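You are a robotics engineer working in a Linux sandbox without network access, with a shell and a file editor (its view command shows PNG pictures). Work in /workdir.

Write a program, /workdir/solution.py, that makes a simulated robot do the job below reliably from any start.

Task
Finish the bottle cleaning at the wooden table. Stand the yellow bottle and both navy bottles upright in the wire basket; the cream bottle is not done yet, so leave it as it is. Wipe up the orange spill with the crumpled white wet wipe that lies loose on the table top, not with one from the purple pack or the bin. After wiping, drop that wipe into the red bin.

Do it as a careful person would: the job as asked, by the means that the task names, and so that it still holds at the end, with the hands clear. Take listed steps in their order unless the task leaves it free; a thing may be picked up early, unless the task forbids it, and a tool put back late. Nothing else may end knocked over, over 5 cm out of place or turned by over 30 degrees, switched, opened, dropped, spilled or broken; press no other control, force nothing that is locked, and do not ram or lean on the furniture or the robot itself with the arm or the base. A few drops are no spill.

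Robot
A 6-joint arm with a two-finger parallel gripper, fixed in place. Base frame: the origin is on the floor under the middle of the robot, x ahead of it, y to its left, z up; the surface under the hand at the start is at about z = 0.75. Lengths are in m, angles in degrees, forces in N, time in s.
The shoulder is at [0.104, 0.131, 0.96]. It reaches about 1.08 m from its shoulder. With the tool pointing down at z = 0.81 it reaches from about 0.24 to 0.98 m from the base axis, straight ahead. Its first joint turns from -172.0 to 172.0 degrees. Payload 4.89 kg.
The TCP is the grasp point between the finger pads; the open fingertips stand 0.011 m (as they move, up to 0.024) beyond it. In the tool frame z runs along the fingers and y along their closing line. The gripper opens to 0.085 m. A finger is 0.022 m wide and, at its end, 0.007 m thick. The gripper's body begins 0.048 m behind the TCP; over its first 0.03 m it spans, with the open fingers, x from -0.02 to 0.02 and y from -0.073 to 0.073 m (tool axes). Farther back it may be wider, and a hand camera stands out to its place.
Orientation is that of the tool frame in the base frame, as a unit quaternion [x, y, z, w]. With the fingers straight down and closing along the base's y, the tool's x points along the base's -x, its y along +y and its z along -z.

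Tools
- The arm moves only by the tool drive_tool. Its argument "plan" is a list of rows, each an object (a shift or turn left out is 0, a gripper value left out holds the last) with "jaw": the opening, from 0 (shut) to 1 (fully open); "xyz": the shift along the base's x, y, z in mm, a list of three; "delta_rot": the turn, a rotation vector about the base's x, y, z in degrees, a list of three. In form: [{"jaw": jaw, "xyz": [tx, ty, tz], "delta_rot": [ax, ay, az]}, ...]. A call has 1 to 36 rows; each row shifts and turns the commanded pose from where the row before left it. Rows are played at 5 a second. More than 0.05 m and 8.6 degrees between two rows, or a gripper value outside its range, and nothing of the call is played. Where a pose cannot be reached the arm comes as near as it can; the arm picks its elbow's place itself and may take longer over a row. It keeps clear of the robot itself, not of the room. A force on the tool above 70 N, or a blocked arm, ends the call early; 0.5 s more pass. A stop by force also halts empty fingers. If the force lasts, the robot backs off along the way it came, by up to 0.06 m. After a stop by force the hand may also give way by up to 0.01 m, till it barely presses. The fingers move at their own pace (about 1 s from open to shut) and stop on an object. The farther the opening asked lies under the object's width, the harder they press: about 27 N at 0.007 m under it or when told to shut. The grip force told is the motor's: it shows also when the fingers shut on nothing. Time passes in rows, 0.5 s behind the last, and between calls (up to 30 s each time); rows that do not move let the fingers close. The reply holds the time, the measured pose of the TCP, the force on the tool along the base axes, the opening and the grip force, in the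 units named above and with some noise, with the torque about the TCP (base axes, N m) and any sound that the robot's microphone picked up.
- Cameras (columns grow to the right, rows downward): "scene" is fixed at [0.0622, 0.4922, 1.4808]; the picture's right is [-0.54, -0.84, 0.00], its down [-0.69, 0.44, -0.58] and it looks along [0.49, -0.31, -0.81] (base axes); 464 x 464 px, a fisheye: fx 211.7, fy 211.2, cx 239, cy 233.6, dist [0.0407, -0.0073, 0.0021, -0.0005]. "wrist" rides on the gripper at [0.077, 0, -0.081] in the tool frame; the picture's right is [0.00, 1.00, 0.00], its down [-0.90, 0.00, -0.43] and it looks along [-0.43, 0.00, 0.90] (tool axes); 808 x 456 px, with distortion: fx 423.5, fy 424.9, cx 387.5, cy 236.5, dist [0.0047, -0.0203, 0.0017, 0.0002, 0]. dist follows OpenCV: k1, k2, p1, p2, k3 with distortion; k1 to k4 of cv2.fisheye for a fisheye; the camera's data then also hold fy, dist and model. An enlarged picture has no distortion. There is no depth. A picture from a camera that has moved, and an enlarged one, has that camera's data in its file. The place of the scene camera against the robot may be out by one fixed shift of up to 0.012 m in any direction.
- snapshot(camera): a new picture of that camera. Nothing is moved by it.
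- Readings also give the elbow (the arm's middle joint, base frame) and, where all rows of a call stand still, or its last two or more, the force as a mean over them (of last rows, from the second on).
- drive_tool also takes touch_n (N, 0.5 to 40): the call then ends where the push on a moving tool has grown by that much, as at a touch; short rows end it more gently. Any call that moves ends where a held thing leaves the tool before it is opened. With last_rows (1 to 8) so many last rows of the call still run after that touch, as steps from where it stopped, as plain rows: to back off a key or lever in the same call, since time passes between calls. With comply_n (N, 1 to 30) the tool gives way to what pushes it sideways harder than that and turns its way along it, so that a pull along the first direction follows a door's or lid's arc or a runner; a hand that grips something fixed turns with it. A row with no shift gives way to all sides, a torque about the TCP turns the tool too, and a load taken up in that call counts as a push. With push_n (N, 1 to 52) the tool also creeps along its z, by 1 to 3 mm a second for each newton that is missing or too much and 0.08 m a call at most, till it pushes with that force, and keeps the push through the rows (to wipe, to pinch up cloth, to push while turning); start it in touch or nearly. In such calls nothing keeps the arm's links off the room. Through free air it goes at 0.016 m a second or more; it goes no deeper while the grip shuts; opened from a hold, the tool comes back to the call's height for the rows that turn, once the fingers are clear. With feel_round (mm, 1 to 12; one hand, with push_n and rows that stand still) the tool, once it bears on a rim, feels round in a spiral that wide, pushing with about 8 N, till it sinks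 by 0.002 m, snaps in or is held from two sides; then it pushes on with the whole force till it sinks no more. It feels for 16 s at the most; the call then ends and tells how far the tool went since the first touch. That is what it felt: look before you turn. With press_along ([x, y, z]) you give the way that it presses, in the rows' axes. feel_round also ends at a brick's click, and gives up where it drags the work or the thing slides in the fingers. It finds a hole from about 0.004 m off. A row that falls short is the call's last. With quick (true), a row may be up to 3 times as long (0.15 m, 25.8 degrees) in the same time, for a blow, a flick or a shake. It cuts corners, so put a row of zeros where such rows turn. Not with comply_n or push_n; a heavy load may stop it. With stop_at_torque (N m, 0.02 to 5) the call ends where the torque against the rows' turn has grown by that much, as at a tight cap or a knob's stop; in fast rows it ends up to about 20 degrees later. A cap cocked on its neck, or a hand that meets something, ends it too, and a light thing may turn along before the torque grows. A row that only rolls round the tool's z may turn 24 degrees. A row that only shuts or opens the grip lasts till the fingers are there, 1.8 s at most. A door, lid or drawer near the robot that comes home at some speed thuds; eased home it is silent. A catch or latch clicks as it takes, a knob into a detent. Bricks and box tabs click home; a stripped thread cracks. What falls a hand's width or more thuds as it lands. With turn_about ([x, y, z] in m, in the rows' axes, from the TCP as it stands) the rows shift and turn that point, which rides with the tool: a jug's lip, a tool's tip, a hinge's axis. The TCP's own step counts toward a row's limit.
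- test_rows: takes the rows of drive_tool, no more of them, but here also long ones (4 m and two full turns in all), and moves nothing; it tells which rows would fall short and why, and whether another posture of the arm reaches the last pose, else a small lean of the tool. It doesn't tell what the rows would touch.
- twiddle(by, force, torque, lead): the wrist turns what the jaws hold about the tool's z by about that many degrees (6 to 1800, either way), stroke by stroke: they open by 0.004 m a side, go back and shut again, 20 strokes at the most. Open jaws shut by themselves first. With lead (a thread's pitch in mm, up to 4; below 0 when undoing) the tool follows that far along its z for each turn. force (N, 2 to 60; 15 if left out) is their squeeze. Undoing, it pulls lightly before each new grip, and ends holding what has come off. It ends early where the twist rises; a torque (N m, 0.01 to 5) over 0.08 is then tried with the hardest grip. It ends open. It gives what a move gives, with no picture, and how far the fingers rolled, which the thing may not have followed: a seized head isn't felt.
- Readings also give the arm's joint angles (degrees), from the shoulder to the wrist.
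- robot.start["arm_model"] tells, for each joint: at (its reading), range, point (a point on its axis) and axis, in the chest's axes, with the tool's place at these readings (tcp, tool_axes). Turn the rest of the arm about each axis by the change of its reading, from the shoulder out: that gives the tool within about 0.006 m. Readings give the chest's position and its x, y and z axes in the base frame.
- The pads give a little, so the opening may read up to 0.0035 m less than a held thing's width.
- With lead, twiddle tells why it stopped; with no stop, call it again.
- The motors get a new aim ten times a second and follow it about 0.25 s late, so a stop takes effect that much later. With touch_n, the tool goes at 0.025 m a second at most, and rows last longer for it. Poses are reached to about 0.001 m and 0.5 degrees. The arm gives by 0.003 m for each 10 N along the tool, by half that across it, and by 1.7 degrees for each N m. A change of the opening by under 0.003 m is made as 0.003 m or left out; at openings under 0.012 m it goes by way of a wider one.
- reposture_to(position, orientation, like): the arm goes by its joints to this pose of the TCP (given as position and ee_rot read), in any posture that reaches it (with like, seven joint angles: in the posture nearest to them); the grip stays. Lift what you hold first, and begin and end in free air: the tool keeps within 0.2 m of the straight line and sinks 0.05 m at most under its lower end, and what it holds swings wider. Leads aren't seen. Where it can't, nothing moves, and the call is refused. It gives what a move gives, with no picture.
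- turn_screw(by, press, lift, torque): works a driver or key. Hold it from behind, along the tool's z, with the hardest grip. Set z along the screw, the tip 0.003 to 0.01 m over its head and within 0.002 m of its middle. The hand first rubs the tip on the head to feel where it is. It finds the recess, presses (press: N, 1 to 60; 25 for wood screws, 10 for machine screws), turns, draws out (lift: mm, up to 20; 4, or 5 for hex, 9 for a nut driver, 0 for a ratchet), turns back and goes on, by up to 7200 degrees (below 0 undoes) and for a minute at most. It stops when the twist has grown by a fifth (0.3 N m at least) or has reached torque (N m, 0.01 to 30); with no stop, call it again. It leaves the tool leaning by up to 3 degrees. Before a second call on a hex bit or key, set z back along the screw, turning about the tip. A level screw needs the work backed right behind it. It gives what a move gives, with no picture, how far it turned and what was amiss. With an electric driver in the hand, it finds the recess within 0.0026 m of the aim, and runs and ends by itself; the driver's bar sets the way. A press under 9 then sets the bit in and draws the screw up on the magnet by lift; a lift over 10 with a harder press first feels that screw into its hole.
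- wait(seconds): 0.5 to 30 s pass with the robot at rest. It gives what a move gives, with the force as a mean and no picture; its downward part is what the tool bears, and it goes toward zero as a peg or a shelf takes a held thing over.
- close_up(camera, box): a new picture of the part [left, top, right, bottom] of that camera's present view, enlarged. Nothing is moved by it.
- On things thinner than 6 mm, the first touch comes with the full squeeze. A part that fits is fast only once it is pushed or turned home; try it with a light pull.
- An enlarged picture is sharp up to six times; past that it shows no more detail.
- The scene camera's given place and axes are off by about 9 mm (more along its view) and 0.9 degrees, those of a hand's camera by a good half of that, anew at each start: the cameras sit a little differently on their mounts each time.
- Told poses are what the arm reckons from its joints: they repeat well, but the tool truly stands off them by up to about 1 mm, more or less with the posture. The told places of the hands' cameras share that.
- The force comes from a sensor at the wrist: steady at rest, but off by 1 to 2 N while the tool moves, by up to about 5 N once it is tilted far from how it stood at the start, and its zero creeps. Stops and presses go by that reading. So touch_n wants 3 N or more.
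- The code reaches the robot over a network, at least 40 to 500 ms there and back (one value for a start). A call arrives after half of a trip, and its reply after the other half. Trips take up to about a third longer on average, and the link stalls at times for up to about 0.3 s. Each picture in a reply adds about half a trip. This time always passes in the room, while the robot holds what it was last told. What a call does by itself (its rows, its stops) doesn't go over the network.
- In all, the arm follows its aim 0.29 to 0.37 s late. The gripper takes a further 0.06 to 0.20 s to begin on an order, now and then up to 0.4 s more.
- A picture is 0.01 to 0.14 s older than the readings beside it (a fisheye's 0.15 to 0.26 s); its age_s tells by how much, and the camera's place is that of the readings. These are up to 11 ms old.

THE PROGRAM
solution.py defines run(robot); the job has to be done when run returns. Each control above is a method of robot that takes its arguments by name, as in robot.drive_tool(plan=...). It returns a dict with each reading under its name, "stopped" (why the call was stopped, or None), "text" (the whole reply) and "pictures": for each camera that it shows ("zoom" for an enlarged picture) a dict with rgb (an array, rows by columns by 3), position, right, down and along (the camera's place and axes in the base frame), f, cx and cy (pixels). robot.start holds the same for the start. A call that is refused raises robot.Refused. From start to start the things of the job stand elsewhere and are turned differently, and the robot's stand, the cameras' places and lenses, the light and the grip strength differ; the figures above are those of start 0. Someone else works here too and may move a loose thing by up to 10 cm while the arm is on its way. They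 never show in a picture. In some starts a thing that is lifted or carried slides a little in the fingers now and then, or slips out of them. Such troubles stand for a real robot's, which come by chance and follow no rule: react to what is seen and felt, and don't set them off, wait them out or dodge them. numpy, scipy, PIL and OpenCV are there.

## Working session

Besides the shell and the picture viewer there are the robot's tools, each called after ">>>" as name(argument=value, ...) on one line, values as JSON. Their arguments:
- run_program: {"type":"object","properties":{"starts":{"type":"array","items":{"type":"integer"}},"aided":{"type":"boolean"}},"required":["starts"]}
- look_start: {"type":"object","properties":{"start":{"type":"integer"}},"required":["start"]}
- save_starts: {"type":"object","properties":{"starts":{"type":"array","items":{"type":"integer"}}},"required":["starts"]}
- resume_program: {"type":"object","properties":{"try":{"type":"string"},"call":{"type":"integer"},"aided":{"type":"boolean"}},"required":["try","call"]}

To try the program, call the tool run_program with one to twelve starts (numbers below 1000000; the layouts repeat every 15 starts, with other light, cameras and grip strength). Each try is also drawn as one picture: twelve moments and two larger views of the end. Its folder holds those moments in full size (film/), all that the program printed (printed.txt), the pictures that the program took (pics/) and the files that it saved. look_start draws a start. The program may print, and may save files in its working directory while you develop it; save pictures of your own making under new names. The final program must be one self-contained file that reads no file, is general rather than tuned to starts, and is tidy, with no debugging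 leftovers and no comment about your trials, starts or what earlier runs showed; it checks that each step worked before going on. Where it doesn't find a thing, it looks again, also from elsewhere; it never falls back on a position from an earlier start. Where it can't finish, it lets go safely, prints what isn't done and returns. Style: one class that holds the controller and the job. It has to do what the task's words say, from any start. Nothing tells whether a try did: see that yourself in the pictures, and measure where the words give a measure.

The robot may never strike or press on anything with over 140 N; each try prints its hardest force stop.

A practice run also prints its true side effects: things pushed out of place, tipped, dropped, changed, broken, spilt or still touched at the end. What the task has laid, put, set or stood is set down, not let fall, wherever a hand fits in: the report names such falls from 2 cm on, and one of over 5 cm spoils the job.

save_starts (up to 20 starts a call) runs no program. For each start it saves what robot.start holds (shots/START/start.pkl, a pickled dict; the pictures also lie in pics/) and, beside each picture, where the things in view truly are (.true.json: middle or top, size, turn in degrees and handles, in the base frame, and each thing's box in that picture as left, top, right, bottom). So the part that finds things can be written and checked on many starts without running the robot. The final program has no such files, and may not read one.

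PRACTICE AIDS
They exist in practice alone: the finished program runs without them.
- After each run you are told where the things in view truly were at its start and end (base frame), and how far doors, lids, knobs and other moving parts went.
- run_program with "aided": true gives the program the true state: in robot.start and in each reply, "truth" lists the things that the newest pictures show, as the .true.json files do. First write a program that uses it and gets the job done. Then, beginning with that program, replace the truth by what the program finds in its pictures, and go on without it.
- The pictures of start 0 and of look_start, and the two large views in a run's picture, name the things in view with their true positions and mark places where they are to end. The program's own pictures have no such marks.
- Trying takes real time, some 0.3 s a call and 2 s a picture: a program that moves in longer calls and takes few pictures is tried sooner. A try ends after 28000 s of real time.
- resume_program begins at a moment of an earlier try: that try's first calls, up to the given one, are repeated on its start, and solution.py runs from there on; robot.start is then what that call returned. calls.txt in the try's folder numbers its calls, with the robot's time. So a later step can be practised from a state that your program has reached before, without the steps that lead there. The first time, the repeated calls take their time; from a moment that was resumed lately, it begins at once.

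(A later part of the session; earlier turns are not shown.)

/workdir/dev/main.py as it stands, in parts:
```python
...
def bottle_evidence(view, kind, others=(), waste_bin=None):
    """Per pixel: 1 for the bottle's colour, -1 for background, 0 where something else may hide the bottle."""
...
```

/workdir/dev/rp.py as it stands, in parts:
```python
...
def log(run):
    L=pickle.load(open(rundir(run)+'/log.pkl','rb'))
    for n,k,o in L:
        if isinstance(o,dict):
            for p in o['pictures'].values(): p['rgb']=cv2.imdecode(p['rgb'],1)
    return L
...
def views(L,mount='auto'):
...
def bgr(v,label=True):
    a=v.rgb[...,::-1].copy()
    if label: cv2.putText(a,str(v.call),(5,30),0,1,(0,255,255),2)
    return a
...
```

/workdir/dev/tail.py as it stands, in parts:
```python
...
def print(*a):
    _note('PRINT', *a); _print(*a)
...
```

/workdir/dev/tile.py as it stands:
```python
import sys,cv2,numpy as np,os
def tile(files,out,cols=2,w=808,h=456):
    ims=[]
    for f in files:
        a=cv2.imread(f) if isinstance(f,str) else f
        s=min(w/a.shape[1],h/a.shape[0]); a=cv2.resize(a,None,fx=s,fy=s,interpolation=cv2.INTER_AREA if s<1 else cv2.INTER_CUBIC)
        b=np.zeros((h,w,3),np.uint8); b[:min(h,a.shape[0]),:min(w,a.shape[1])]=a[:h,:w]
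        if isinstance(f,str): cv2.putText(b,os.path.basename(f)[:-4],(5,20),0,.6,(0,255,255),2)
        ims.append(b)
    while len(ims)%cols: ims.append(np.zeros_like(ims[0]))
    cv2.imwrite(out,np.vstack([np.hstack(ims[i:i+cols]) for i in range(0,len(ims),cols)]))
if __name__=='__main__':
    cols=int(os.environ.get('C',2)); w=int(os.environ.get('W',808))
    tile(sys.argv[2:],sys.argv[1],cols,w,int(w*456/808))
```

```bash
cd /workdir && sed -n '421,$p' src/g_job.py; cat dev/tail.py dev/build.sh dev/notes.sh
```

```text
        self.wipe = None

    def bin_wipe(self):
        """Bring the wipe into the bin, and see that it lies there."""
        if not self.has_wipe and self.wipe is not None:
            self.take_wipe()
            self.rise()
        if self.has_wipe:
            self.drop_wipe()
        if changed_area(self.bin_before, self.look_from(self.bin_before.pose), self.bin) < 0.0008:
            raise RuntimeError("the wipe does not show in the bin")

    # ---- the whole

    def recover(self):
        """Set down a bottle that is still held, get clear of the things, and look at everything again."""
        if self.held is not None:
            self.rise()
            self.set_down("stand on the table" if abs(upright_lean(self.held)) < 57 else "lay on the table")
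        if not self.has_wipe and self.opening < 0.01:
            self.set_jaws(0.03)
        self.rise()
        if not self.has_wipe:
            self.set_jaws(FULL_OPENING)
        self.survey()

    def persist(self, step, tries):
        """Try a step until it is done, and tell whether it is."""
        for _ in range(tries):
            try:
                if not self.surveyed:
                    self.recover()
                step()
                return True
            except (RuntimeError, self.robot.Refused) as trouble:
                print(f"Trouble: {trouble}.")
                self.surveyed = False
        return False

    def run(self):
        self.persist(self.stow_bottles, 6)
        self.persist(self.wipe_spill, 5)
        self.persist(self.bin_wipe, 4)
        self.look_at(top_of(self.basket), 0.45, sight_line(0, 0))


def run(robot):
    BottleCleaning(robot).run()


# ---- debugging only
import pickle as _pickle, time as _time, sys as _sys, traceback as _tb
_plain_run = run
np.set_printoptions(precision=3, suppress=True, linewidth=170)
class _Rec:
    def __init__(s, r):
        s._r = r; s.start = r.start; s.Refused = r.Refused; s.log = [('start', {}, r.start)]; s.t = 0
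    def __getattr__(s, name):
        def call(**kw):
            try:
                o = getattr(s._r, name)(**kw)
            except s.Refused as e:
                s.log.append((name, kw, e)); raise
            s.log.append((name, kw, o)); s.t = o.get('t', s.t)
            if o.get('stopped') or o.get('heard'): _note('call', len(s.log) - 1, 't', s.t, str(o.get('stopped'))[11:50], o.get('heard'), o.get('position'), o.get('force'))
            return o
        return call
_lines = []
def _note(*a): _lines.append(' '.join(str(x) for x in a))
def _b(b): return '%s %s yaw%.0f tilt%.0f' % (b.kind, middle_of(b), bearing(b.axes[:, 0]), tilt_of(b))
def _wrap(name, after):
    f = getattr(BottleCleaning, name, None)
    if f is None: return
    def g(self, *a, **k):
        r = f(self, *a, **k)
        m = after(self, a, r)
        if m is not None: _note('[%d %.0fs]' % (len(self.robot.log) - 1, self.robot.t), name, m)
        return r
    setattr(BottleCleaning, name, g)
_wrap('find_things', lambda s, a, r: (r, len(a[0]), [_b(b) for b in s.bottles], s.basket and np.round(s.basket[:3], 3), s.bin and np.round(s.bin[:2], 3), None if s.wipe is None else s.wipe.mean(0), None if s.spill is None else s.spill.mean(0)))
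_wrap('measure', lambda s, a, r: _b(r))
_wrap('choose_grasp', lambda s, a, r: (r[0].pose, round(float(r[0].width), 3), round(float(r[0].cost), 4), r[1]))
_wrap('pick_bottle', lambda s, a, r: (s.pose, s.opening))
_wrap('set_down', lambda s, a, r: (a[0], s.pose, _b(s.bottles[-1])))
def _held(s, a, r):
    if s.held is None: return None
    o = s.robot.log[-1][2]; b = carried(s.held, s.pose)
    t = [t for t in o.get('truth', []) if t['name'] == b.kind + ' bottle']
    t = min(t, key=lambda t: np.linalg.norm(middle_of(b) - t['centre'])) if t else None
    return 'held', _b(b), 'lean %.1f' % upright_lean(s.held), 'rim', s.basket and np.round(missing_rim(r, s.basket), 2), t and (t['centre'], t['yaw'], t['tilt'])
_wrap('take_view', _held)
_print = print
def print(*a):
    _note('PRINT', *a); _print(*a)
def run(robot):
    rec = _Rec(robot)
    try:
        _plain_run(rec)
    except Exception:
        _note(_tb.format_exc()); _print(_tb.format_exc()[-600:])
    finally:
        if type(robot).__name__ != 'Replay':
            def slim(o):
                if not isinstance(o, dict): return str(o)
                o = dict(o)
                o['pictures'] = {k: {**p, 'rgb': cv2.imencode('.png', p['rgb'])[1]} for k, p in (o.get('pictures') or {}).items()}
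                return o
            _pickle.dump([(n, k, slim(o)) for n, k, o in rec.log], open('log.pkl', 'wb'))
            open('notes.txt', 'w').write('\n'.join(_lines) + '\n')
            _lines.clear()
def _resumed(robot):
    robot.start = robot.wait(seconds=.5); j = BottleCleaning(robot); s = _pickle.load(open('/workdir/dev/state.pkl', 'rb'))
    j.basket, j.bin, j.pack = (Block(*b) for b in s.pop('blocks')); j.bottles = [Bottle(*b) for b in s.pop('bottles')]
    vars(j).update(s); j.surveyed = True
    return j

def _fwrap(name, fmt):
    f = globals()[name]
    def g(*a, **k):
        r = f(*a, **k); _note(name, fmt(r)); return r
    globals()[name] = g
_fwrap('find_residue', lambda r: None if r is None else (len(r), r.mean(0)))
_fwrap('find_hollow', str)
_fwrap('changed_area', lambda r: round(r * 1e4, 1))
_wrap('take_wipe', lambda s, a, r: (s.pose, s.opening))
_wrap('scrub', lambda s, a, r: (s.pose, s.opening))
_wrap('bin_wipe', lambda s, a, r: [(t['centre'], t['top_z']) for t in s.robot.log[-1][2].get('truth', []) if t['name'] == 'wet wipe'])
#!/bin/sh
# build.sh: debug solution; build.sh final: clean solution
cd /workdir; cat src/[a-z]_*.py > dev/main.py
if [ "$1" = final ]; then cp dev/main.py solution.py; else cat dev/main.py dev/tail.py $1 > solution.py; fi
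python3 -m pyflakes dev/main.py 2>/dev/null; python3 -c "import ast;ast.parse(open('/workdir/solution.py').read())"
#!/bin/sh
# notes.sh [width]: notes of the last batch of runs
cd /workdir; b=$(ls runs | tail -1 | cut -d_ -f1); for d in runs/${b}_*; do echo "== $d"; cut -c1-${1:-260} $d/notes.txt | sed 's/array//g; s/np.float64//g' | grep -E "${2:-.}"; done
```

View /workdir/start0/pics/000_scene.png

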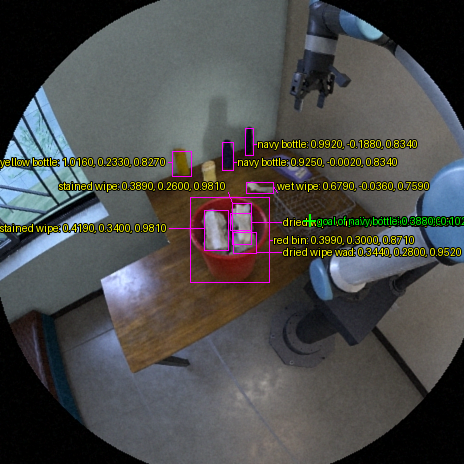

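```bash
cd /workdir && ls runs runs/013_start30 && cut -c1-230 runs/013_start30/notes.txt | sed 's/array//g; s/np.float64//g' && cat dev/rp.py && nproc && free -g
```

```text
runs:
002_start0
003_start0
004_start7
005_start30
005_start31
005_start32
005_start33
005_start34
005_start35
005_start36
005_start37
006_start30
007_start30
008_start30
009_start30
009_start32
010_start30
011_start30
012_start30
013_start30
013_start31

runs/013_start30:
calls.txt
film
film.png
log.pkl
notes.txt
pics
printed.txt
solution.py
[13 21s] find_things (True, 6, ['navy [ 0.925 -0.003  0.836] yaw43 tilt0', 'navy [ 0.994 -0.191  0.836] yaw-53 tilt0', 'yellow [1.014 0.231 0.829] yaw50 tilt0', 'cream [0.839 0.149 0.817] yaw-100 tilt0'], ([ 0.387, -0.102, 85
[17 32s] measure navy [ 0.924 -0.003  0.836] yaw42 tilt0
[17 32s] choose_grasp (([  0.924,  -0.003,   0.916, -48.333,   0.   ]), 0.035, -0.025, 'stand in the basket')
[20 37s] measure navy [ 0.925 -0.003  0.836] yaw43 tilt0
[24 45s] pick_bottle (([  0.925,  -0.003,   0.946, -46.156,  -0.061]), 0.0368)
[27 52s] take_view ('held', 'navy [ 0.4   -0.186  1.022] yaw-1 tilt0', 'lean -0.3', 'rim', (0.0), ([0.4, -0.184, 1.02], 177.0, 0))
call 29 t 62.8 row 17: the force on the tool changed b None [0.4004, -0.1851, 0.9249] [0.9, -0.4, 0.8]
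[32 66s] set_down ('stand in the basket', ([  0.4  ,  -0.185,   0.981, -90.   ,  -0.243]), 'navy [ 0.4   -0.186  0.836] yaw-1 tilt0')
[36 75s] measure navy [ 0.992 -0.188  0.836] yaw-56 tilt0
[36 75s] choose_grasp (([   0.99 ,   -0.189,    0.915, -165.833,  -40.   ]), 0.035, -0.0205, 'stand in the basket')
[41 88s] measure navy [ 0.992 -0.189  0.836] yaw-55 tilt0
[45 97s] pick_bottle (([   0.99 ,   -0.188,    0.944, -165.056,  -40.237]), 0.0371)
[48 104s] take_view ('held', 'navy [ 0.412 -0.028  1.024] yaw-14 tilt1', 'lean -41.1', 'rim', (0.0), ([0.411, -0.026, 1.016], -13.0, 0))
call 50 t 114.7 row 17: the force on the tool changed b None [0.4125, -0.0261, 0.9222] [-0.6, -2.3, 1.3]
[53 118s] set_down ('stand in the basket', ([   0.411,   -0.026,    0.982, -120.027,  -39.917]), 'navy [ 0.412 -0.029  0.836] yaw-14 tilt0')
[58 129s] measure yellow [1.016 0.232 0.829] yaw53 tilt0
[58 129s] choose_grasp (([ 0.999,  0.223,  0.89 , 28.5  , 20.   ]), 0.038, 0.006, 'stand in the basket')
[61 133s] measure yellow [1.015 0.232 0.829] yaw50 tilt0
[65 142s] pick_bottle (([ 0.997,  0.224,  0.921, 26.04 , 19.966]), 0.0304)
call 66 t 143.9 row 8: the held thing left the tool; th thud [0.9294, 0.2069, 1.0862] [0.3, -1.1, 0.4]
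PRINT Trouble: what the hand held has slipped out.
[80 168s] find_things (True, 6, ['navy [ 0.411 -0.025  0.836] yaw-14 tilt0', 'navy [ 0.401 -0.185  0.836] yaw-7 tilt0', 'yellow [0.79  0.259 0.769] yaw-74 tilt90', 'cream [0.84  0.148 0.817] yaw83 tilt0'], ([ 0.387, -0.102, 8
[84 179s] measure yellow [0.791 0.262 0.769] yaw-75 tilt90
[84 179s] choose_grasp (([ 0.77 ,  0.257,  0.779, 15.   , 20.   ]), 0.064, -0.02, 'lay on the table')
[87 183s] measure yellow [0.79  0.262 0.769] yaw-75 tilt90
[92 196s] pick_bottle (([ 0.769,  0.256,  0.99 , 15.145, 20.423]), 0.064)
[94 199s] take_view ('held', 'yellow [0.661 0.266 0.925] yaw-0 tilt61', 'lean -41.0', 'rim', (0.0), ([0.661, 0.283, 0.948], -180.0, 93))
[96 202s] take_view ('held', 'yellow [0.663 0.269 0.949] yaw15 tilt84', 'lean -35.0', 'rim', (0.0), ([0.659, 0.285, 0.977], -164.0, 122))
[98 204s] take_view ('held', 'yellow [0.659 0.279 0.948] yaw15 tilt90', 'lean -35.0', 'rim', (0.0), ([0.656, 0.291, 0.978], -164.0, 128))
call 100 t 214.2 row 11: the force on the tool changed b None [0.6642, 0.2663, 0.8054] [-0.2, -2.9, -1.1]
call 101 t 216.1  thud [0.6642, 0.2663, 0.8054] [-0.2, -2.8, -1.7]
[103 219s] set_down ('lay on the table', ([  0.663,   0.266,   0.996, 104.986,  55.125]), 'yellow [0.66  0.28  0.769] yaw15 tilt90')
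[107 226s] measure yellow [0.662 0.29  0.769] yaw13 tilt90
[107 226s] choose_grasp (([  0.667,   0.27 ,   0.779, 103.333,  45.   ]), 0.064, -0.025, 'stand on the table')
[111 235s] measure yellow [0.663 0.29  0.769] yaw13 tilt90
[116 249s] pick_bottle (([  0.667,   0.27 ,   0.99 , 103.34 ,  45.354]), 0.064)
[118 253s] take_view ('held', 'yellow [0.66  0.28  1.015] yaw0 tilt0', 'lean -44.8', 'rim', (0.0), ([0.66, 0.28, 1.005], 179.0, 4))
call 119 t 259.2 row 28: the held thing left the tool; t thud [0.661, 0.2902, 0.8947] [2.4, 0.5, 0.5]
PRINT Trouble: what the hand held has slipped out.
[133 284s] find_things (True, 6, ['navy [ 0.411 -0.025  0.836] yaw-14 tilt0', 'navy [ 0.401 -0.185  0.836] yaw-5 tilt0', 'yellow [0.727 0.191 0.769] yaw10 tilt90', 'cream [0.839 0.148 0.817] yaw-98 tilt0'], ([ 0.387, -0.102, 
[137 293s] measure yellow [0.727 0.193 0.769] yaw9 tilt90
[137 293s] choose_grasp (([ 0.723,  0.223,  0.779, 99.167, 35.   ]), 0.066, 0.0048, 'stand on the table')
[140 298s] measure yellow [0.728 0.193 0.769] yaw11 tilt90
[145 311s] pick_bottle (([  0.722,   0.222,   0.991, 100.912,  34.869]), 0.0656)
[147 315s] take_view ('held', 'yellow [0.661 0.283 1.   ] yaw0 tilt11', 'lean -66.2', 'rim', (0.0), ([0.661, 0.278, 1.0], 0.0, 5))
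PRINT Trouble: there is no room to stand on the table.
[150 321s] take_view ('held', 'yellow [0.661 0.275 0.944] yaw14 tilt87', 'lean -63.2', 'rim', (0.0), ([0.66, 0.279, 0.943], 15.0, 84))
[152 323s] take_view ('held', 'yellow [0.66  0.28  0.948] yaw14 tilt85', 'lean -58.2', 'rim', (0.0), ([0.659, 0.284, 0.95], 15.0, 86))
[154 325s] take_view ('held', 'yellow [0.662 0.275 0.94 ] yaw13 tilt93', 'lean -61.2', 'rim', (0.0), ([0.659, 0.284, 0.951], 15.0, 92))
call 156 t 336.8 row 22: the force on the tool changed b None [0.6545, 0.3038, 0.7795] [0.6, -2.1, -0.4]
[158 342s] set_down ('lay on the table', ([  0.654,   0.303,   0.975, 104.917,  31.842]), 'yellow [0.662 0.275 0.769] yaw15 tilt90')
[171 364s] find_things (False, 6, ['navy [ 0.411 -0.025  0.836] yaw-15 tilt0', 'navy [ 0.4   -0.185  0.836] yaw-3 tilt0', 'cream [0.84  0.148 0.817] yaw-97 tilt0'], ([ 0.387, -0.102, 84.938]), ([0.399, 0.304]), ([ 0
[175 376s] find_things (True, 8, ['navy [ 0.411 -0.025  0.836] yaw-15 tilt0', 'navy [ 0.4   -0.186  0.836] yaw-7 tilt0', 'yellow [0.661 0.279 0.769] yaw-166 tilt90', 'cream [0.844 0.15  0.817] yaw-92 tilt0'], ([ 0.387, -0.102
[179 387s] measure yellow [0.66  0.28  0.769] yaw13 tilt90
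[179 387s] choose_grasp (([  0.665,   0.26 ,   0.779, 103.333,  45.   ]), 0.064, -0.025, 'stand on the table')
[182 393s] measure yellow [0.661 0.279 0.769] yaw13 tilt90
[187 406s] pick_bottle (([  0.665,   0.259,   0.992, 103.179,  45.025]), 0.064)
[189 410s] take_view ('held', 'yellow [0.66  0.281 1.014] yaw0 tilt0', 'lean -45.0', 'rim', (0.0), ([0.659, 0.28, 1.005], 0.0, 2))
call 191 t 421.5 row 16: the force on the tool changed b None [0.6596, 0.2909, 0.8529] [3.4, 0.1, 0.9]
[194 426s] set_down ('stand on the table', ([  0.659,   0.291,   0.975,  89.776, -45.046]), 'yellow [0.66  0.281 0.829] yaw-0 tilt0')
[198 434s] measure yellow [0.658 0.282 0.829] yaw2 tilt0
[198 434s] choose_grasp (([0.658, 0.282, 0.891, 1.667, 0.   ]), 0.029, -0.025, 'stand in the basket')
[201 438s] measure yellow [0.658 0.281 0.829] yaw1 tilt0
[205 447s] pick_bottle (([ 0.658,  0.281,  0.922,  0.458, -0.228]), 0.0301)
[209 455s] take_view ('held', 'yellow [ 0.367 -0.101  1.013] yaw56 tilt0', 'lean -0.3', 'rim', (0.0), ([0.366, -0.102, 1.012], 59.0, 0))
call 211 t 466.3 row 19: the force on the tool changed b None [0.3674, -0.1006, 0.8971] [0.8, -0.6, -0.6]
[214 470s] set_down ('stand in the basket', ([ 0.367, -0.1  ,  0.982, 59.746, -0.512]), 'yellow [ 0.367 -0.101  0.829] yaw57 tilt0')
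call 225 t 494.1 row 21: the force on the tool changed b None [0.6765, -0.0389, 0.7669] [1.2, -0.4, 0.3]
[228 501s] take_wipe (([ 0.677, -0.039,  0.869, 44.772, -0.081]), 0.0024)
call 231 t 512.9 row 20: the force on the tool changed b None [0.5446, 0.1253, 0.7771] [0.1, -0.1, 0.7]
[235 537s] scrub (([  0.64 ,   0.081,   1.032, 119.899,   0.099]), 0.0024)
find_residue None
find_hollow (([0.399, 0.295, 0.992]), 160)
changed_area 74.2
[252 573s] bin_wipe [([0.404, 0.29, 0.818], 0.856)]
"""replay helpers: log(run) -> list of (name, kwargs, reply); views(run, mount); Replay robot"""
import sys; sys.path.insert(0,'/workdir/dev')
import pickle,glob,time,os
from main import *
import main
from tile import tile
np.set_printoptions(precision=3,suppress=True,linewidth=170)
def rundir(run):
    return sorted(glob.glob(f'/workdir/runs/*{run}' if 'start' in str(run) else f'/workdir/runs/*_start{run}'))[-1]
def log(run):
    L=pickle.load(open(rundir(run)+'/log.pkl','rb'))
    for n,k,o in L:
        if isinstance(o,dict):
            for p in o['pictures'].values(): p['rgb']=cv2.imdecode(p['rgb'],1)
    return L
def pose_of(r):
    a=Rotation.from_matrix(Rotation.from_quat(r['ee_rot']).as_matrix()@np.diag([-1.,1,-1])).as_euler('ZYX',degrees=True)
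    return np.r_[r['position'],a[0],-a[1]]
def views(L,mount='auto'):
    V={};last=None
    for i,(n,k,o) in enumerate(L):
        if not isinstance(o,dict): continue
        if 'position' in o: last=o
        if i and 'wrist' in o['pictures']:
            v=make_view(o['pictures']['wrist'],pose_of(last),last['opening']);v.rgb=o['pictures']['wrist']['rgb'];v.truth=o.get('truth',[]);v.call=i;V[i]=v
    if isinstance(mount,str): mount=calibrate_mount(list(V.values())[:4])
    return {i:with_mount(v,mount) for i,v in V.items()}
def bgr(v,label=True):
    a=v.rgb[...,::-1].copy()
    if label: cv2.putText(a,str(v.call),(5,30),0,1,(0,255,255),2)
    return a
def outline(im,v,rings,colour=(0,255,0)):
    m=silhouette(v,rings).astype(np.uint8)
    cv2.drawContours(im,cv2.findContours(m,cv2.RETR_LIST,cv2.CHAIN_APPROX_NONE)[0],-1,colour,1);return im
class Replay:
    replay=True
    class Refused(Exception): pass
    def __init__(s,L): s.L=L;s.i=0;s.start=L[0][2]
    def __getattr__(s,name):
        def call(**kw):
            s.i+=1
            if s.i>=len(s.L) or s.L[s.i][0]!=name: raise EOFError(f'replay left the log at {s.i}')
            return s.L[s.i][2]
        return call
if __name__=='__main__':
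    L=log(sys.argv[1]);V=views(L,None);ids=[int(a) for a in sys.argv[2:]] or list(V)
    if len(ids)==2 and ids[1]<0: ids=[i for i in V if ids[0]<=i<=-ids[1]]
    c=2 if len(ids)<=4 else 3 if len(ids)<=9 else 4 if len(ids)<=20 else 6
    w=min(808,1800//c);tile([bgr(V[i]) for i in ids],'/workdir/dev/a.png',c,w,int(w*456/808));print(ids)
def from_pics(run):
    import json
    V=[]
    for f in sorted(glob.glob(rundir(run)+'/pics/*wrist.png'))[1:]:
        p=json.load(open(f[:-4]+'.json'));p['rgb']=cv2.imread(f)[...,::-1].copy()
        y=np.array(p['right']);z=0.903*np.array(p['along'])-0.43*np.array(p['down']);t=bearing(y)-90;l=np.degrees(np.arctan2(z@heading(t),-z[2]))
        pose=np.r_[np.array(p['position'])-tool_axes([0,0,0,t,l])@CAMERA,t,l]
        v=make_view(p,pose,.085);v.rgb=p['rgb'];v.call=int(os.path.basename(f)[:3]);V.append(v)
    return V
2
               total        used        free      shared  buff/cache   available
Mem:               3           0           3           0           0           3
Swap:              0           0           0
```

```bash
cd /workdir && python3 dev/rp.py 013_start30 82 87 94 96 111 118 140 147 189 && cd dev && python3 -c "
from rp import *
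L=log('013_start30')
for i,(n,k,o) in enumerate(L):
    if isinstance(o,dict) and 'wrist' in o['pictures'] and 60<i<210:
        print(i,[{k:v for k,v in t.items() if k not in('box','name')} for t in o.get('truth',[]) if t['name']=='yellow bottle'])
"
```

```text
[82, 87, 94, 96, 111, 118, 140, 147, 189]
61 [{'centre': [1.016, 0.233, 0.827], 'size': [0.069, 0.037, 0.154], 'yaw': 52.0, 'tilt': 0, 'foot_top_z': [0.75, 0.904]}]
70 [{'centre': [0.793, 0.263, 0.768], 'size': [0.069, 0.037, 0.154], 'yaw': 106.0, 'tilt': 94, 'foot_top_z': [0.744, 0.792]}]
72 [{'centre': [0.793, 0.263, 0.768], 'size': [0.069, 0.037, 0.154], 'yaw': 106.0, 'tilt': 94, 'foot_top_z': [0.744, 0.792]}]
74 [{'centre': [0.793, 0.263, 0.768], 'size': [0.069, 0.037, 0.154], 'yaw': 106.0, 'tilt': 94, 'foot_top_z': [0.744, 0.792]}]
76 [{'centre': [0.793, 0.263, 0.768], 'size': [0.069, 0.037, 0.154], 'yaw': 106.0, 'tilt': 94, 'foot_top_z': [0.744, 0.792]}]
78 [{'centre': [0.793, 0.263, 0.768], 'size': [0.069, 0.037, 0.154], 'yaw': 106.0, 'tilt': 94, 'foot_top_z': [0.744, 0.792]}]
80 [{'centre': [0.793, 0.263, 0.768], 'size': [0.069, 0.037, 0.154], 'yaw': 106.0, 'tilt': 94, 'foot_top_z': [0.744, 0.792]}]
82 [{'centre': [0.793, 0.263, 0.768], 'size': [0.069, 0.037, 0.154], 'yaw': 106.0, 'tilt': 94, 'foot_top_z': [0.744, 0.792]}]
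84 [{'centre': [0.793, 0.263, 0.768], 'size': [0.069, 0.037, 0.154], 'yaw': 106.0, 'tilt': 94, 'foot_top_z': [0.744, 0.792]}]
87 [{'centre': [0.793, 0.263, 0.768], 'size': [0.069, 0.037, 0.154], 'yaw': 106.0, 'tilt': 94, 'foot_top_z': [0.744, 0.792]}]
94 [{'centre': [0.661, 0.283, 0.948], 'size': [0.069, 0.037, 0.154], 'yaw': -180.0, 'tilt': 93, 'foot_top_z': [0.924, 0.971]}]
96 [{'centre': [0.659, 0.285, 0.977], 'size': [0.069, 0.037, 0.154], 'yaw': -164.0, 'tilt': 122, 'foot_top_z': [0.92, 1.034]}]
98 [{'centre': [0.656, 0.291, 0.978], 'size': [0.069, 0.037, 0.154], 'yaw': -164.0, 'tilt': 128, 'foot_top_z': [0.916, 1.041]}]
103 [{'centre': [0.662, 0.294, 0.768], 'size': [0.069, 0.037, 0.154], 'yaw': -165.0, 'tilt': 94, 'foot_top_z': [0.744, 0.792]}]
105 [{'centre': [0.662, 0.294, 0.768], 'size': [0.069, 0.037, 0.154], 'yaw': -165.0, 'tilt': 94, 'foot_top_z': [0.744, 0.792]}]
107 [{'centre': [0.662, 0.294, 0.768], 'size': [0.069, 0.037, 0.154], 'yaw': -165.0, 'tilt': 94, 'foot_top_z': [0.744, 0.792]}]
111 [{'centre': [0.662, 0.294, 0.768], 'size': [0.069, 0.037, 0.154], 'yaw': -165.0, 'tilt': 94, 'foot_top_z': [0.744, 0.792]}]
118 [{'centre': [0.66, 0.28, 1.005], 'size': [0.069, 0.037, 0.154], 'yaw': 179.0, 'tilt': 4, 'foot_top_z': [0.926, 1.084]}]
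123 [{'centre': [0.728, 0.198, 0.768], 'size': [0.069, 0.037, 0.154], 'yaw': 11.0, 'tilt': 92, 'foot_top_z': [0.747, 0.789]}]
125 [{'centre': [0.728, 0.198, 0.768], 'size': [0.069, 0.037, 0.154], 'yaw': 11.0, 'tilt': 92, 'foot_top_z': [0.747, 0.789]}]
127 [{'centre': [0.728, 0.198, 0.768], 'size': [0.069, 0.037, 0.154], 'yaw': 11.0, 'tilt': 92, 'foot_top_z': [0.747, 0.789]}]
129 [{'centre': [0.728, 0.198, 0.768], 'size': [0.069, 0.037, 0.154], 'yaw': 11.0, 'tilt': 92, 'foot_top_z': [0.747, 0.789]}]
131 [{'centre': [0.728, 0.198, 0.768], 'size': [0.069, 0.037, 0.154], 'yaw': 11.0, 'tilt': 92, 'foot_top_z': [0.747, 0.789]}]
133 [{'centre': [0.728, 0.198, 0.768], 'size': [0.069, 0.037, 0.154], 'yaw': 11.0, 'tilt': 92, 'foot_top_z': [0.747, 0.789]}]
135 [{'centre': [0.728, 0.198, 0.768], 'size': [0.069, 0.037, 0.154], 'yaw': 11.0, 'tilt': 92, 'foot_top_z': [0.747, 0.789]}]
137 [{'centre': [0.728, 0.198, 0.768], 'size': [0.069, 0.037, 0.154], 'yaw': 11.0, 'tilt': 92, 'foot_top_z': [0.747, 0.789]}]
140 [{'centre': [0.728, 0.198, 0.768], 'size': [0.069, 0.037, 0.154], 'yaw': 11.0, 'tilt': 92, 'foot_top_z': [0.747, 0.789]}]
147 [{'centre': [0.661, 0.278, 1.0], 'size': [0.069, 0.037, 0.154], 'yaw': 0.0, 'tilt': 5, 'foot_top_z': [0.921, 1.078]}]
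150 [{'centre': [0.66, 0.279, 0.943], 'size': [0.069, 0.037, 0.154], 'yaw': 15.0, 'tilt': 84, 'foot_top_z': [0.916, 0.97]}]
152 [{'centre': [0.659, 0.284, 0.95], 'size': [0.069, 0.037, 0.154], 'yaw': 15.0, 'tilt': 86, 'foot_top_z': [0.926, 0.974]}]
154 [{'centre': [0.659, 0.284, 0.951], 'size': [0.069, 0.037, 0.154], 'yaw': 15.0, 'tilt': 92, 'foot_top_z': [0.93, 0.972]}]
161 [{'centre': [0.66, 0.283, 0.768], 'size': [0.069, 0.037, 0.154], 'yaw': 15.0, 'tilt': 92, 'foot_top_z': [0.747, 0.789]}]
163 [{'centre': [0.66, 0.283, 0.768], 'size': [0.069, 0.037, 0.154], 'yaw': 15.0, 'tilt': 92, 'foot_top_z': [0.747, 0.789]}]
165 [{'centre': [0.66, 0.283, 0.768], 'size': [0.069, 0.037, 0.154], 'yaw': 15.0, 'tilt': 92, 'foot_top_z': [0.747, 0.789]}]
167 [{'centre': [0.66, 0.283, 0.768], 'size': [0.069, 0.037, 0.154], 'yaw': 15.0, 'tilt': 92, 'foot_top_z': [0.747, 0.789]}]
169 [{'centre': [0.66, 0.283, 0.768], 'size': [0.069, 0.037, 0.154], 'yaw': 15.0, 'tilt': 92, 'foot_top_z': [0.747, 0.789]}]
171 [{'centre': [0.66, 0.283, 0.768], 'size': [0.069, 0.037, 0.154], 'yaw': 15.0, 'tilt': 92, 'foot_top_z': [0.747, 0.789]}]
173 [{'centre': [0.66, 0.283, 0.768], 'size': [0.069, 0.037, 0.154], 'yaw': 15.0, 'tilt': 92, 'foot_top_z': [0.747, 0.789]}]
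175 [{'centre': [0.66, 0.283, 0.768], 'size': [0.069, 0.037, 0.154], 'yaw': 15.0, 'tilt': 92, 'foot_top_z': [0.747, 0.789]}]
177 [{'centre': [0.66, 0.283, 0.768], 'size': [0.069, 0.037, 0.154], 'yaw': 15.0, 'tilt': 92, 'foot_top_z': [0.747, 0.789]}]
179 [{'centre': [0.66, 0.283, 0.768], 'size': [0.069, 0.037, 0.154], 'yaw': 15.0, 'tilt': 92, 'foot_top_z': [0.747, 0.789]}]
182 [{'centre': [0.66, 0.283, 0.768], 'size': [0.069, 0.037, 0.154], 'yaw': 15.0, 'tilt': 92, 'foot_top_z': [0.747, 0.789]}]
189 [{'centre': [0.659, 0.28, 1.005], 'size': [0.069, 0.037, 0.154], 'yaw': 0.0, 'tilt': 2, 'foot_top_z': [0.927, 1.083]}]
194 [{'centre': [0.658, 0.282, 0.827], 'size': [0.069, 0.037, 0.154], 'yaw': 0.0, 'tilt': 0, 'foot_top_z': [0.75, 0.904]}]
196 [{'centre': [0.658, 0.282, 0.827], 'size': [0.069, 0.037, 0.154], 'yaw': 0.0, 'tilt': 0, 'foot_top_z': [0.75, 0.904]}]
198 [{'centre': [0.658, 0.282, 0.827], 'size': [0.069, 0.037, 0.154], 'yaw': 0.0, 'tilt': 0, 'foot_top_z': [0.75, 0.904]}]
201 [{'centre': [0.658, 0.282, 0.827], 'size': [0.069, 0.037, 0.154], 'yaw': 0.0, 'tilt': 0, 'foot_top_z': [0.75, 0.904]}]
209 [{'centre': [0.366, -0.102, 1.012], 'size': [0.069, 0.037, 0.154], 'yaw': 59.0, 'tilt': 0, 'foot_top_z': [0.934, 1.089]}]
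```

View /workdir/dev/a.png

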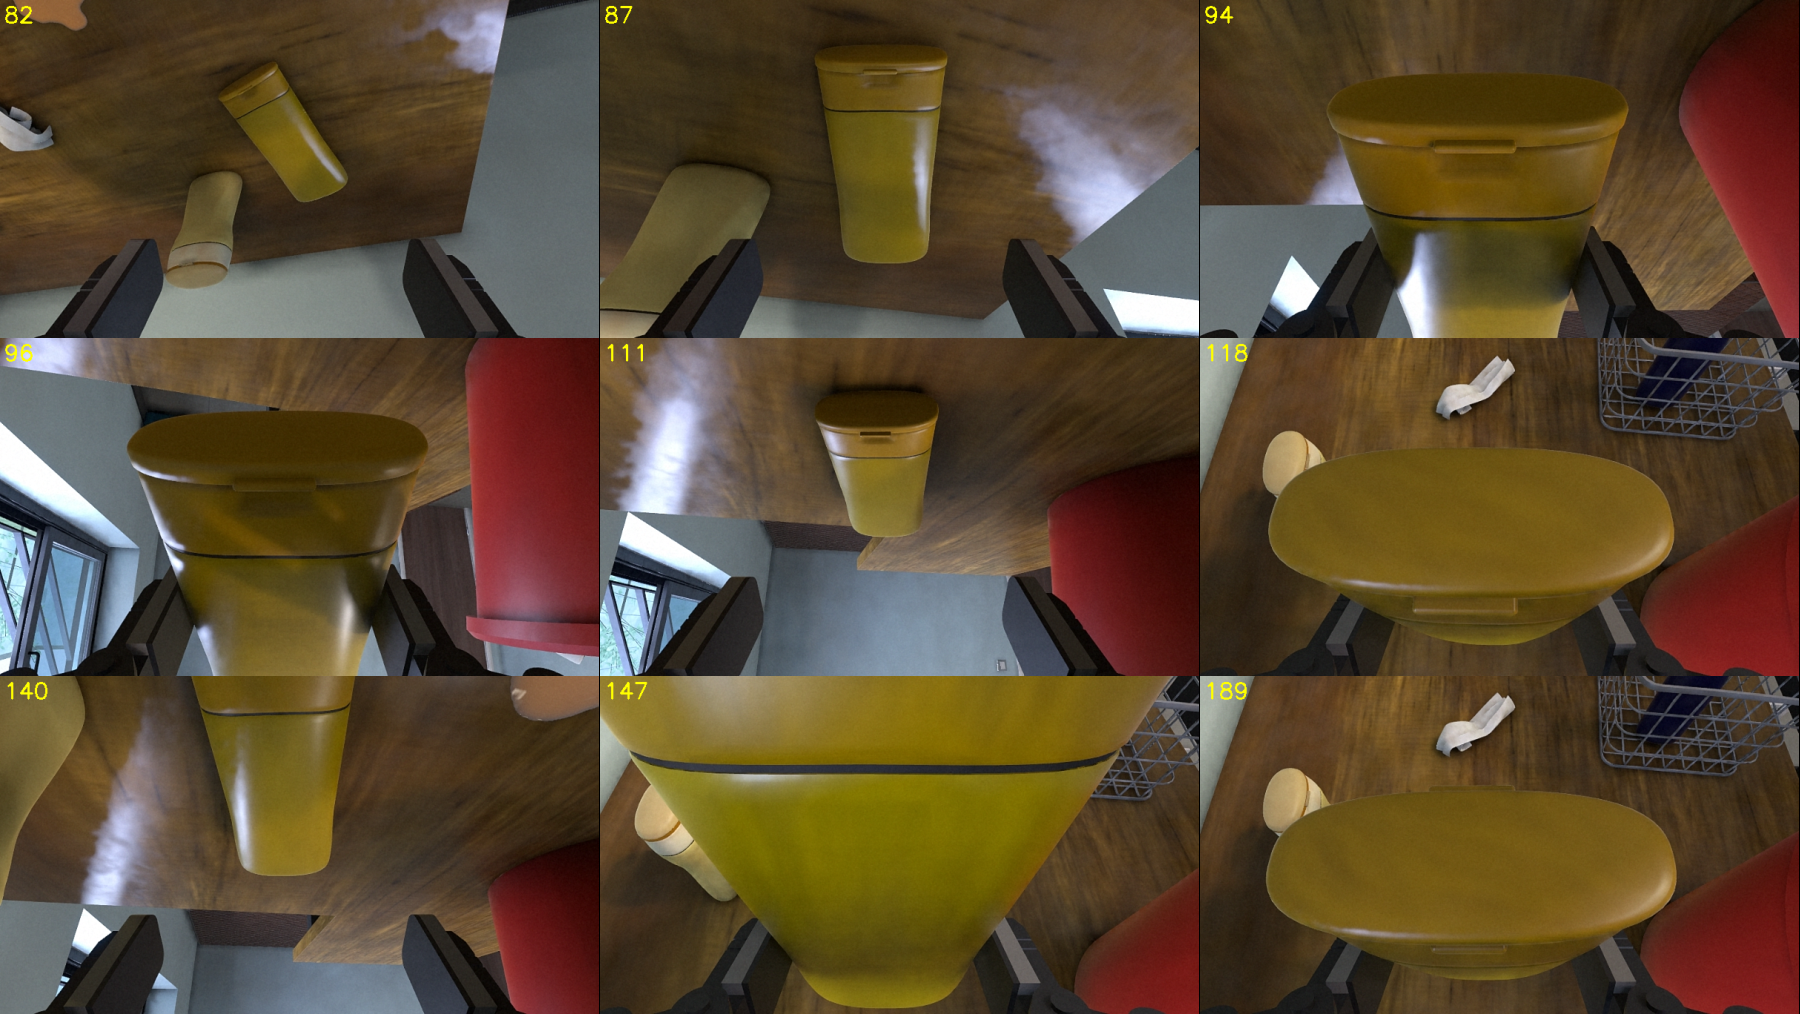

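```bash
cd /workdir/dev && cat > t_mask.py <<'E'
from rp import *
L=log('013_start30');V=views(L)
ims=[]
for i in (27,48,87,94,96,118,147,150,209):
    v=V[i];kind='navy' if i<60 else 'yellow'
    e=bottle_evidence(v,kind);im=bgr(v)
    im[e>0]=im[e>0]//2+np.array([0,127,0],np.uint8); im[e==0]=im[e==0]//2+np.array([127,0,0],np.uint8)
    ims.append(im)
tile(ims,'a.png',3,600,338)
E
python3 t_mask.py; cat t_plan.py | head -40; cat replay.py
```

```text
from rp import *
def job(run):
    L=log(run);V=list(views(L).values())[:6]
    j=BottleCleaning(Replay(L));j.table=find_table(V[:4]);j.find_things(V);return j,L
if __name__=='__main__':
  for run in ('009_start30','009_start32'):
    j,L=job(run)
    print('rim',[round(missing_rim(v,j.basket),2) for v in views(L).values()])
    for d in ((.015,0),(0,.03),(.05,.05)): print('moved',d,[round(float(missing_rim(v,j.basket._replace(x=j.basket.x+d[0],y=j.basket.y+d[1]))),2) for i,v in views(L).items() if i in (27,28,46,47,73,114,120)])
    for b in j.loose_bottles():
        t=time.time();g,goal=j.choose_grasp(b);print(b.kind,g.pose,round(g.opening,3),round(g.cost,4),goal,round(time.time()-t,1))
import sys; sys.path.insert(0,'/workdir/dev'); sys.path.insert(0,'/workdir')
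from rp import *
import solution
r=Replay(log(sys.argv[1])); solution.run(r)
print('\n'.join(l[-int(os.environ.get('N',400)):] for l in solution._lines))
```

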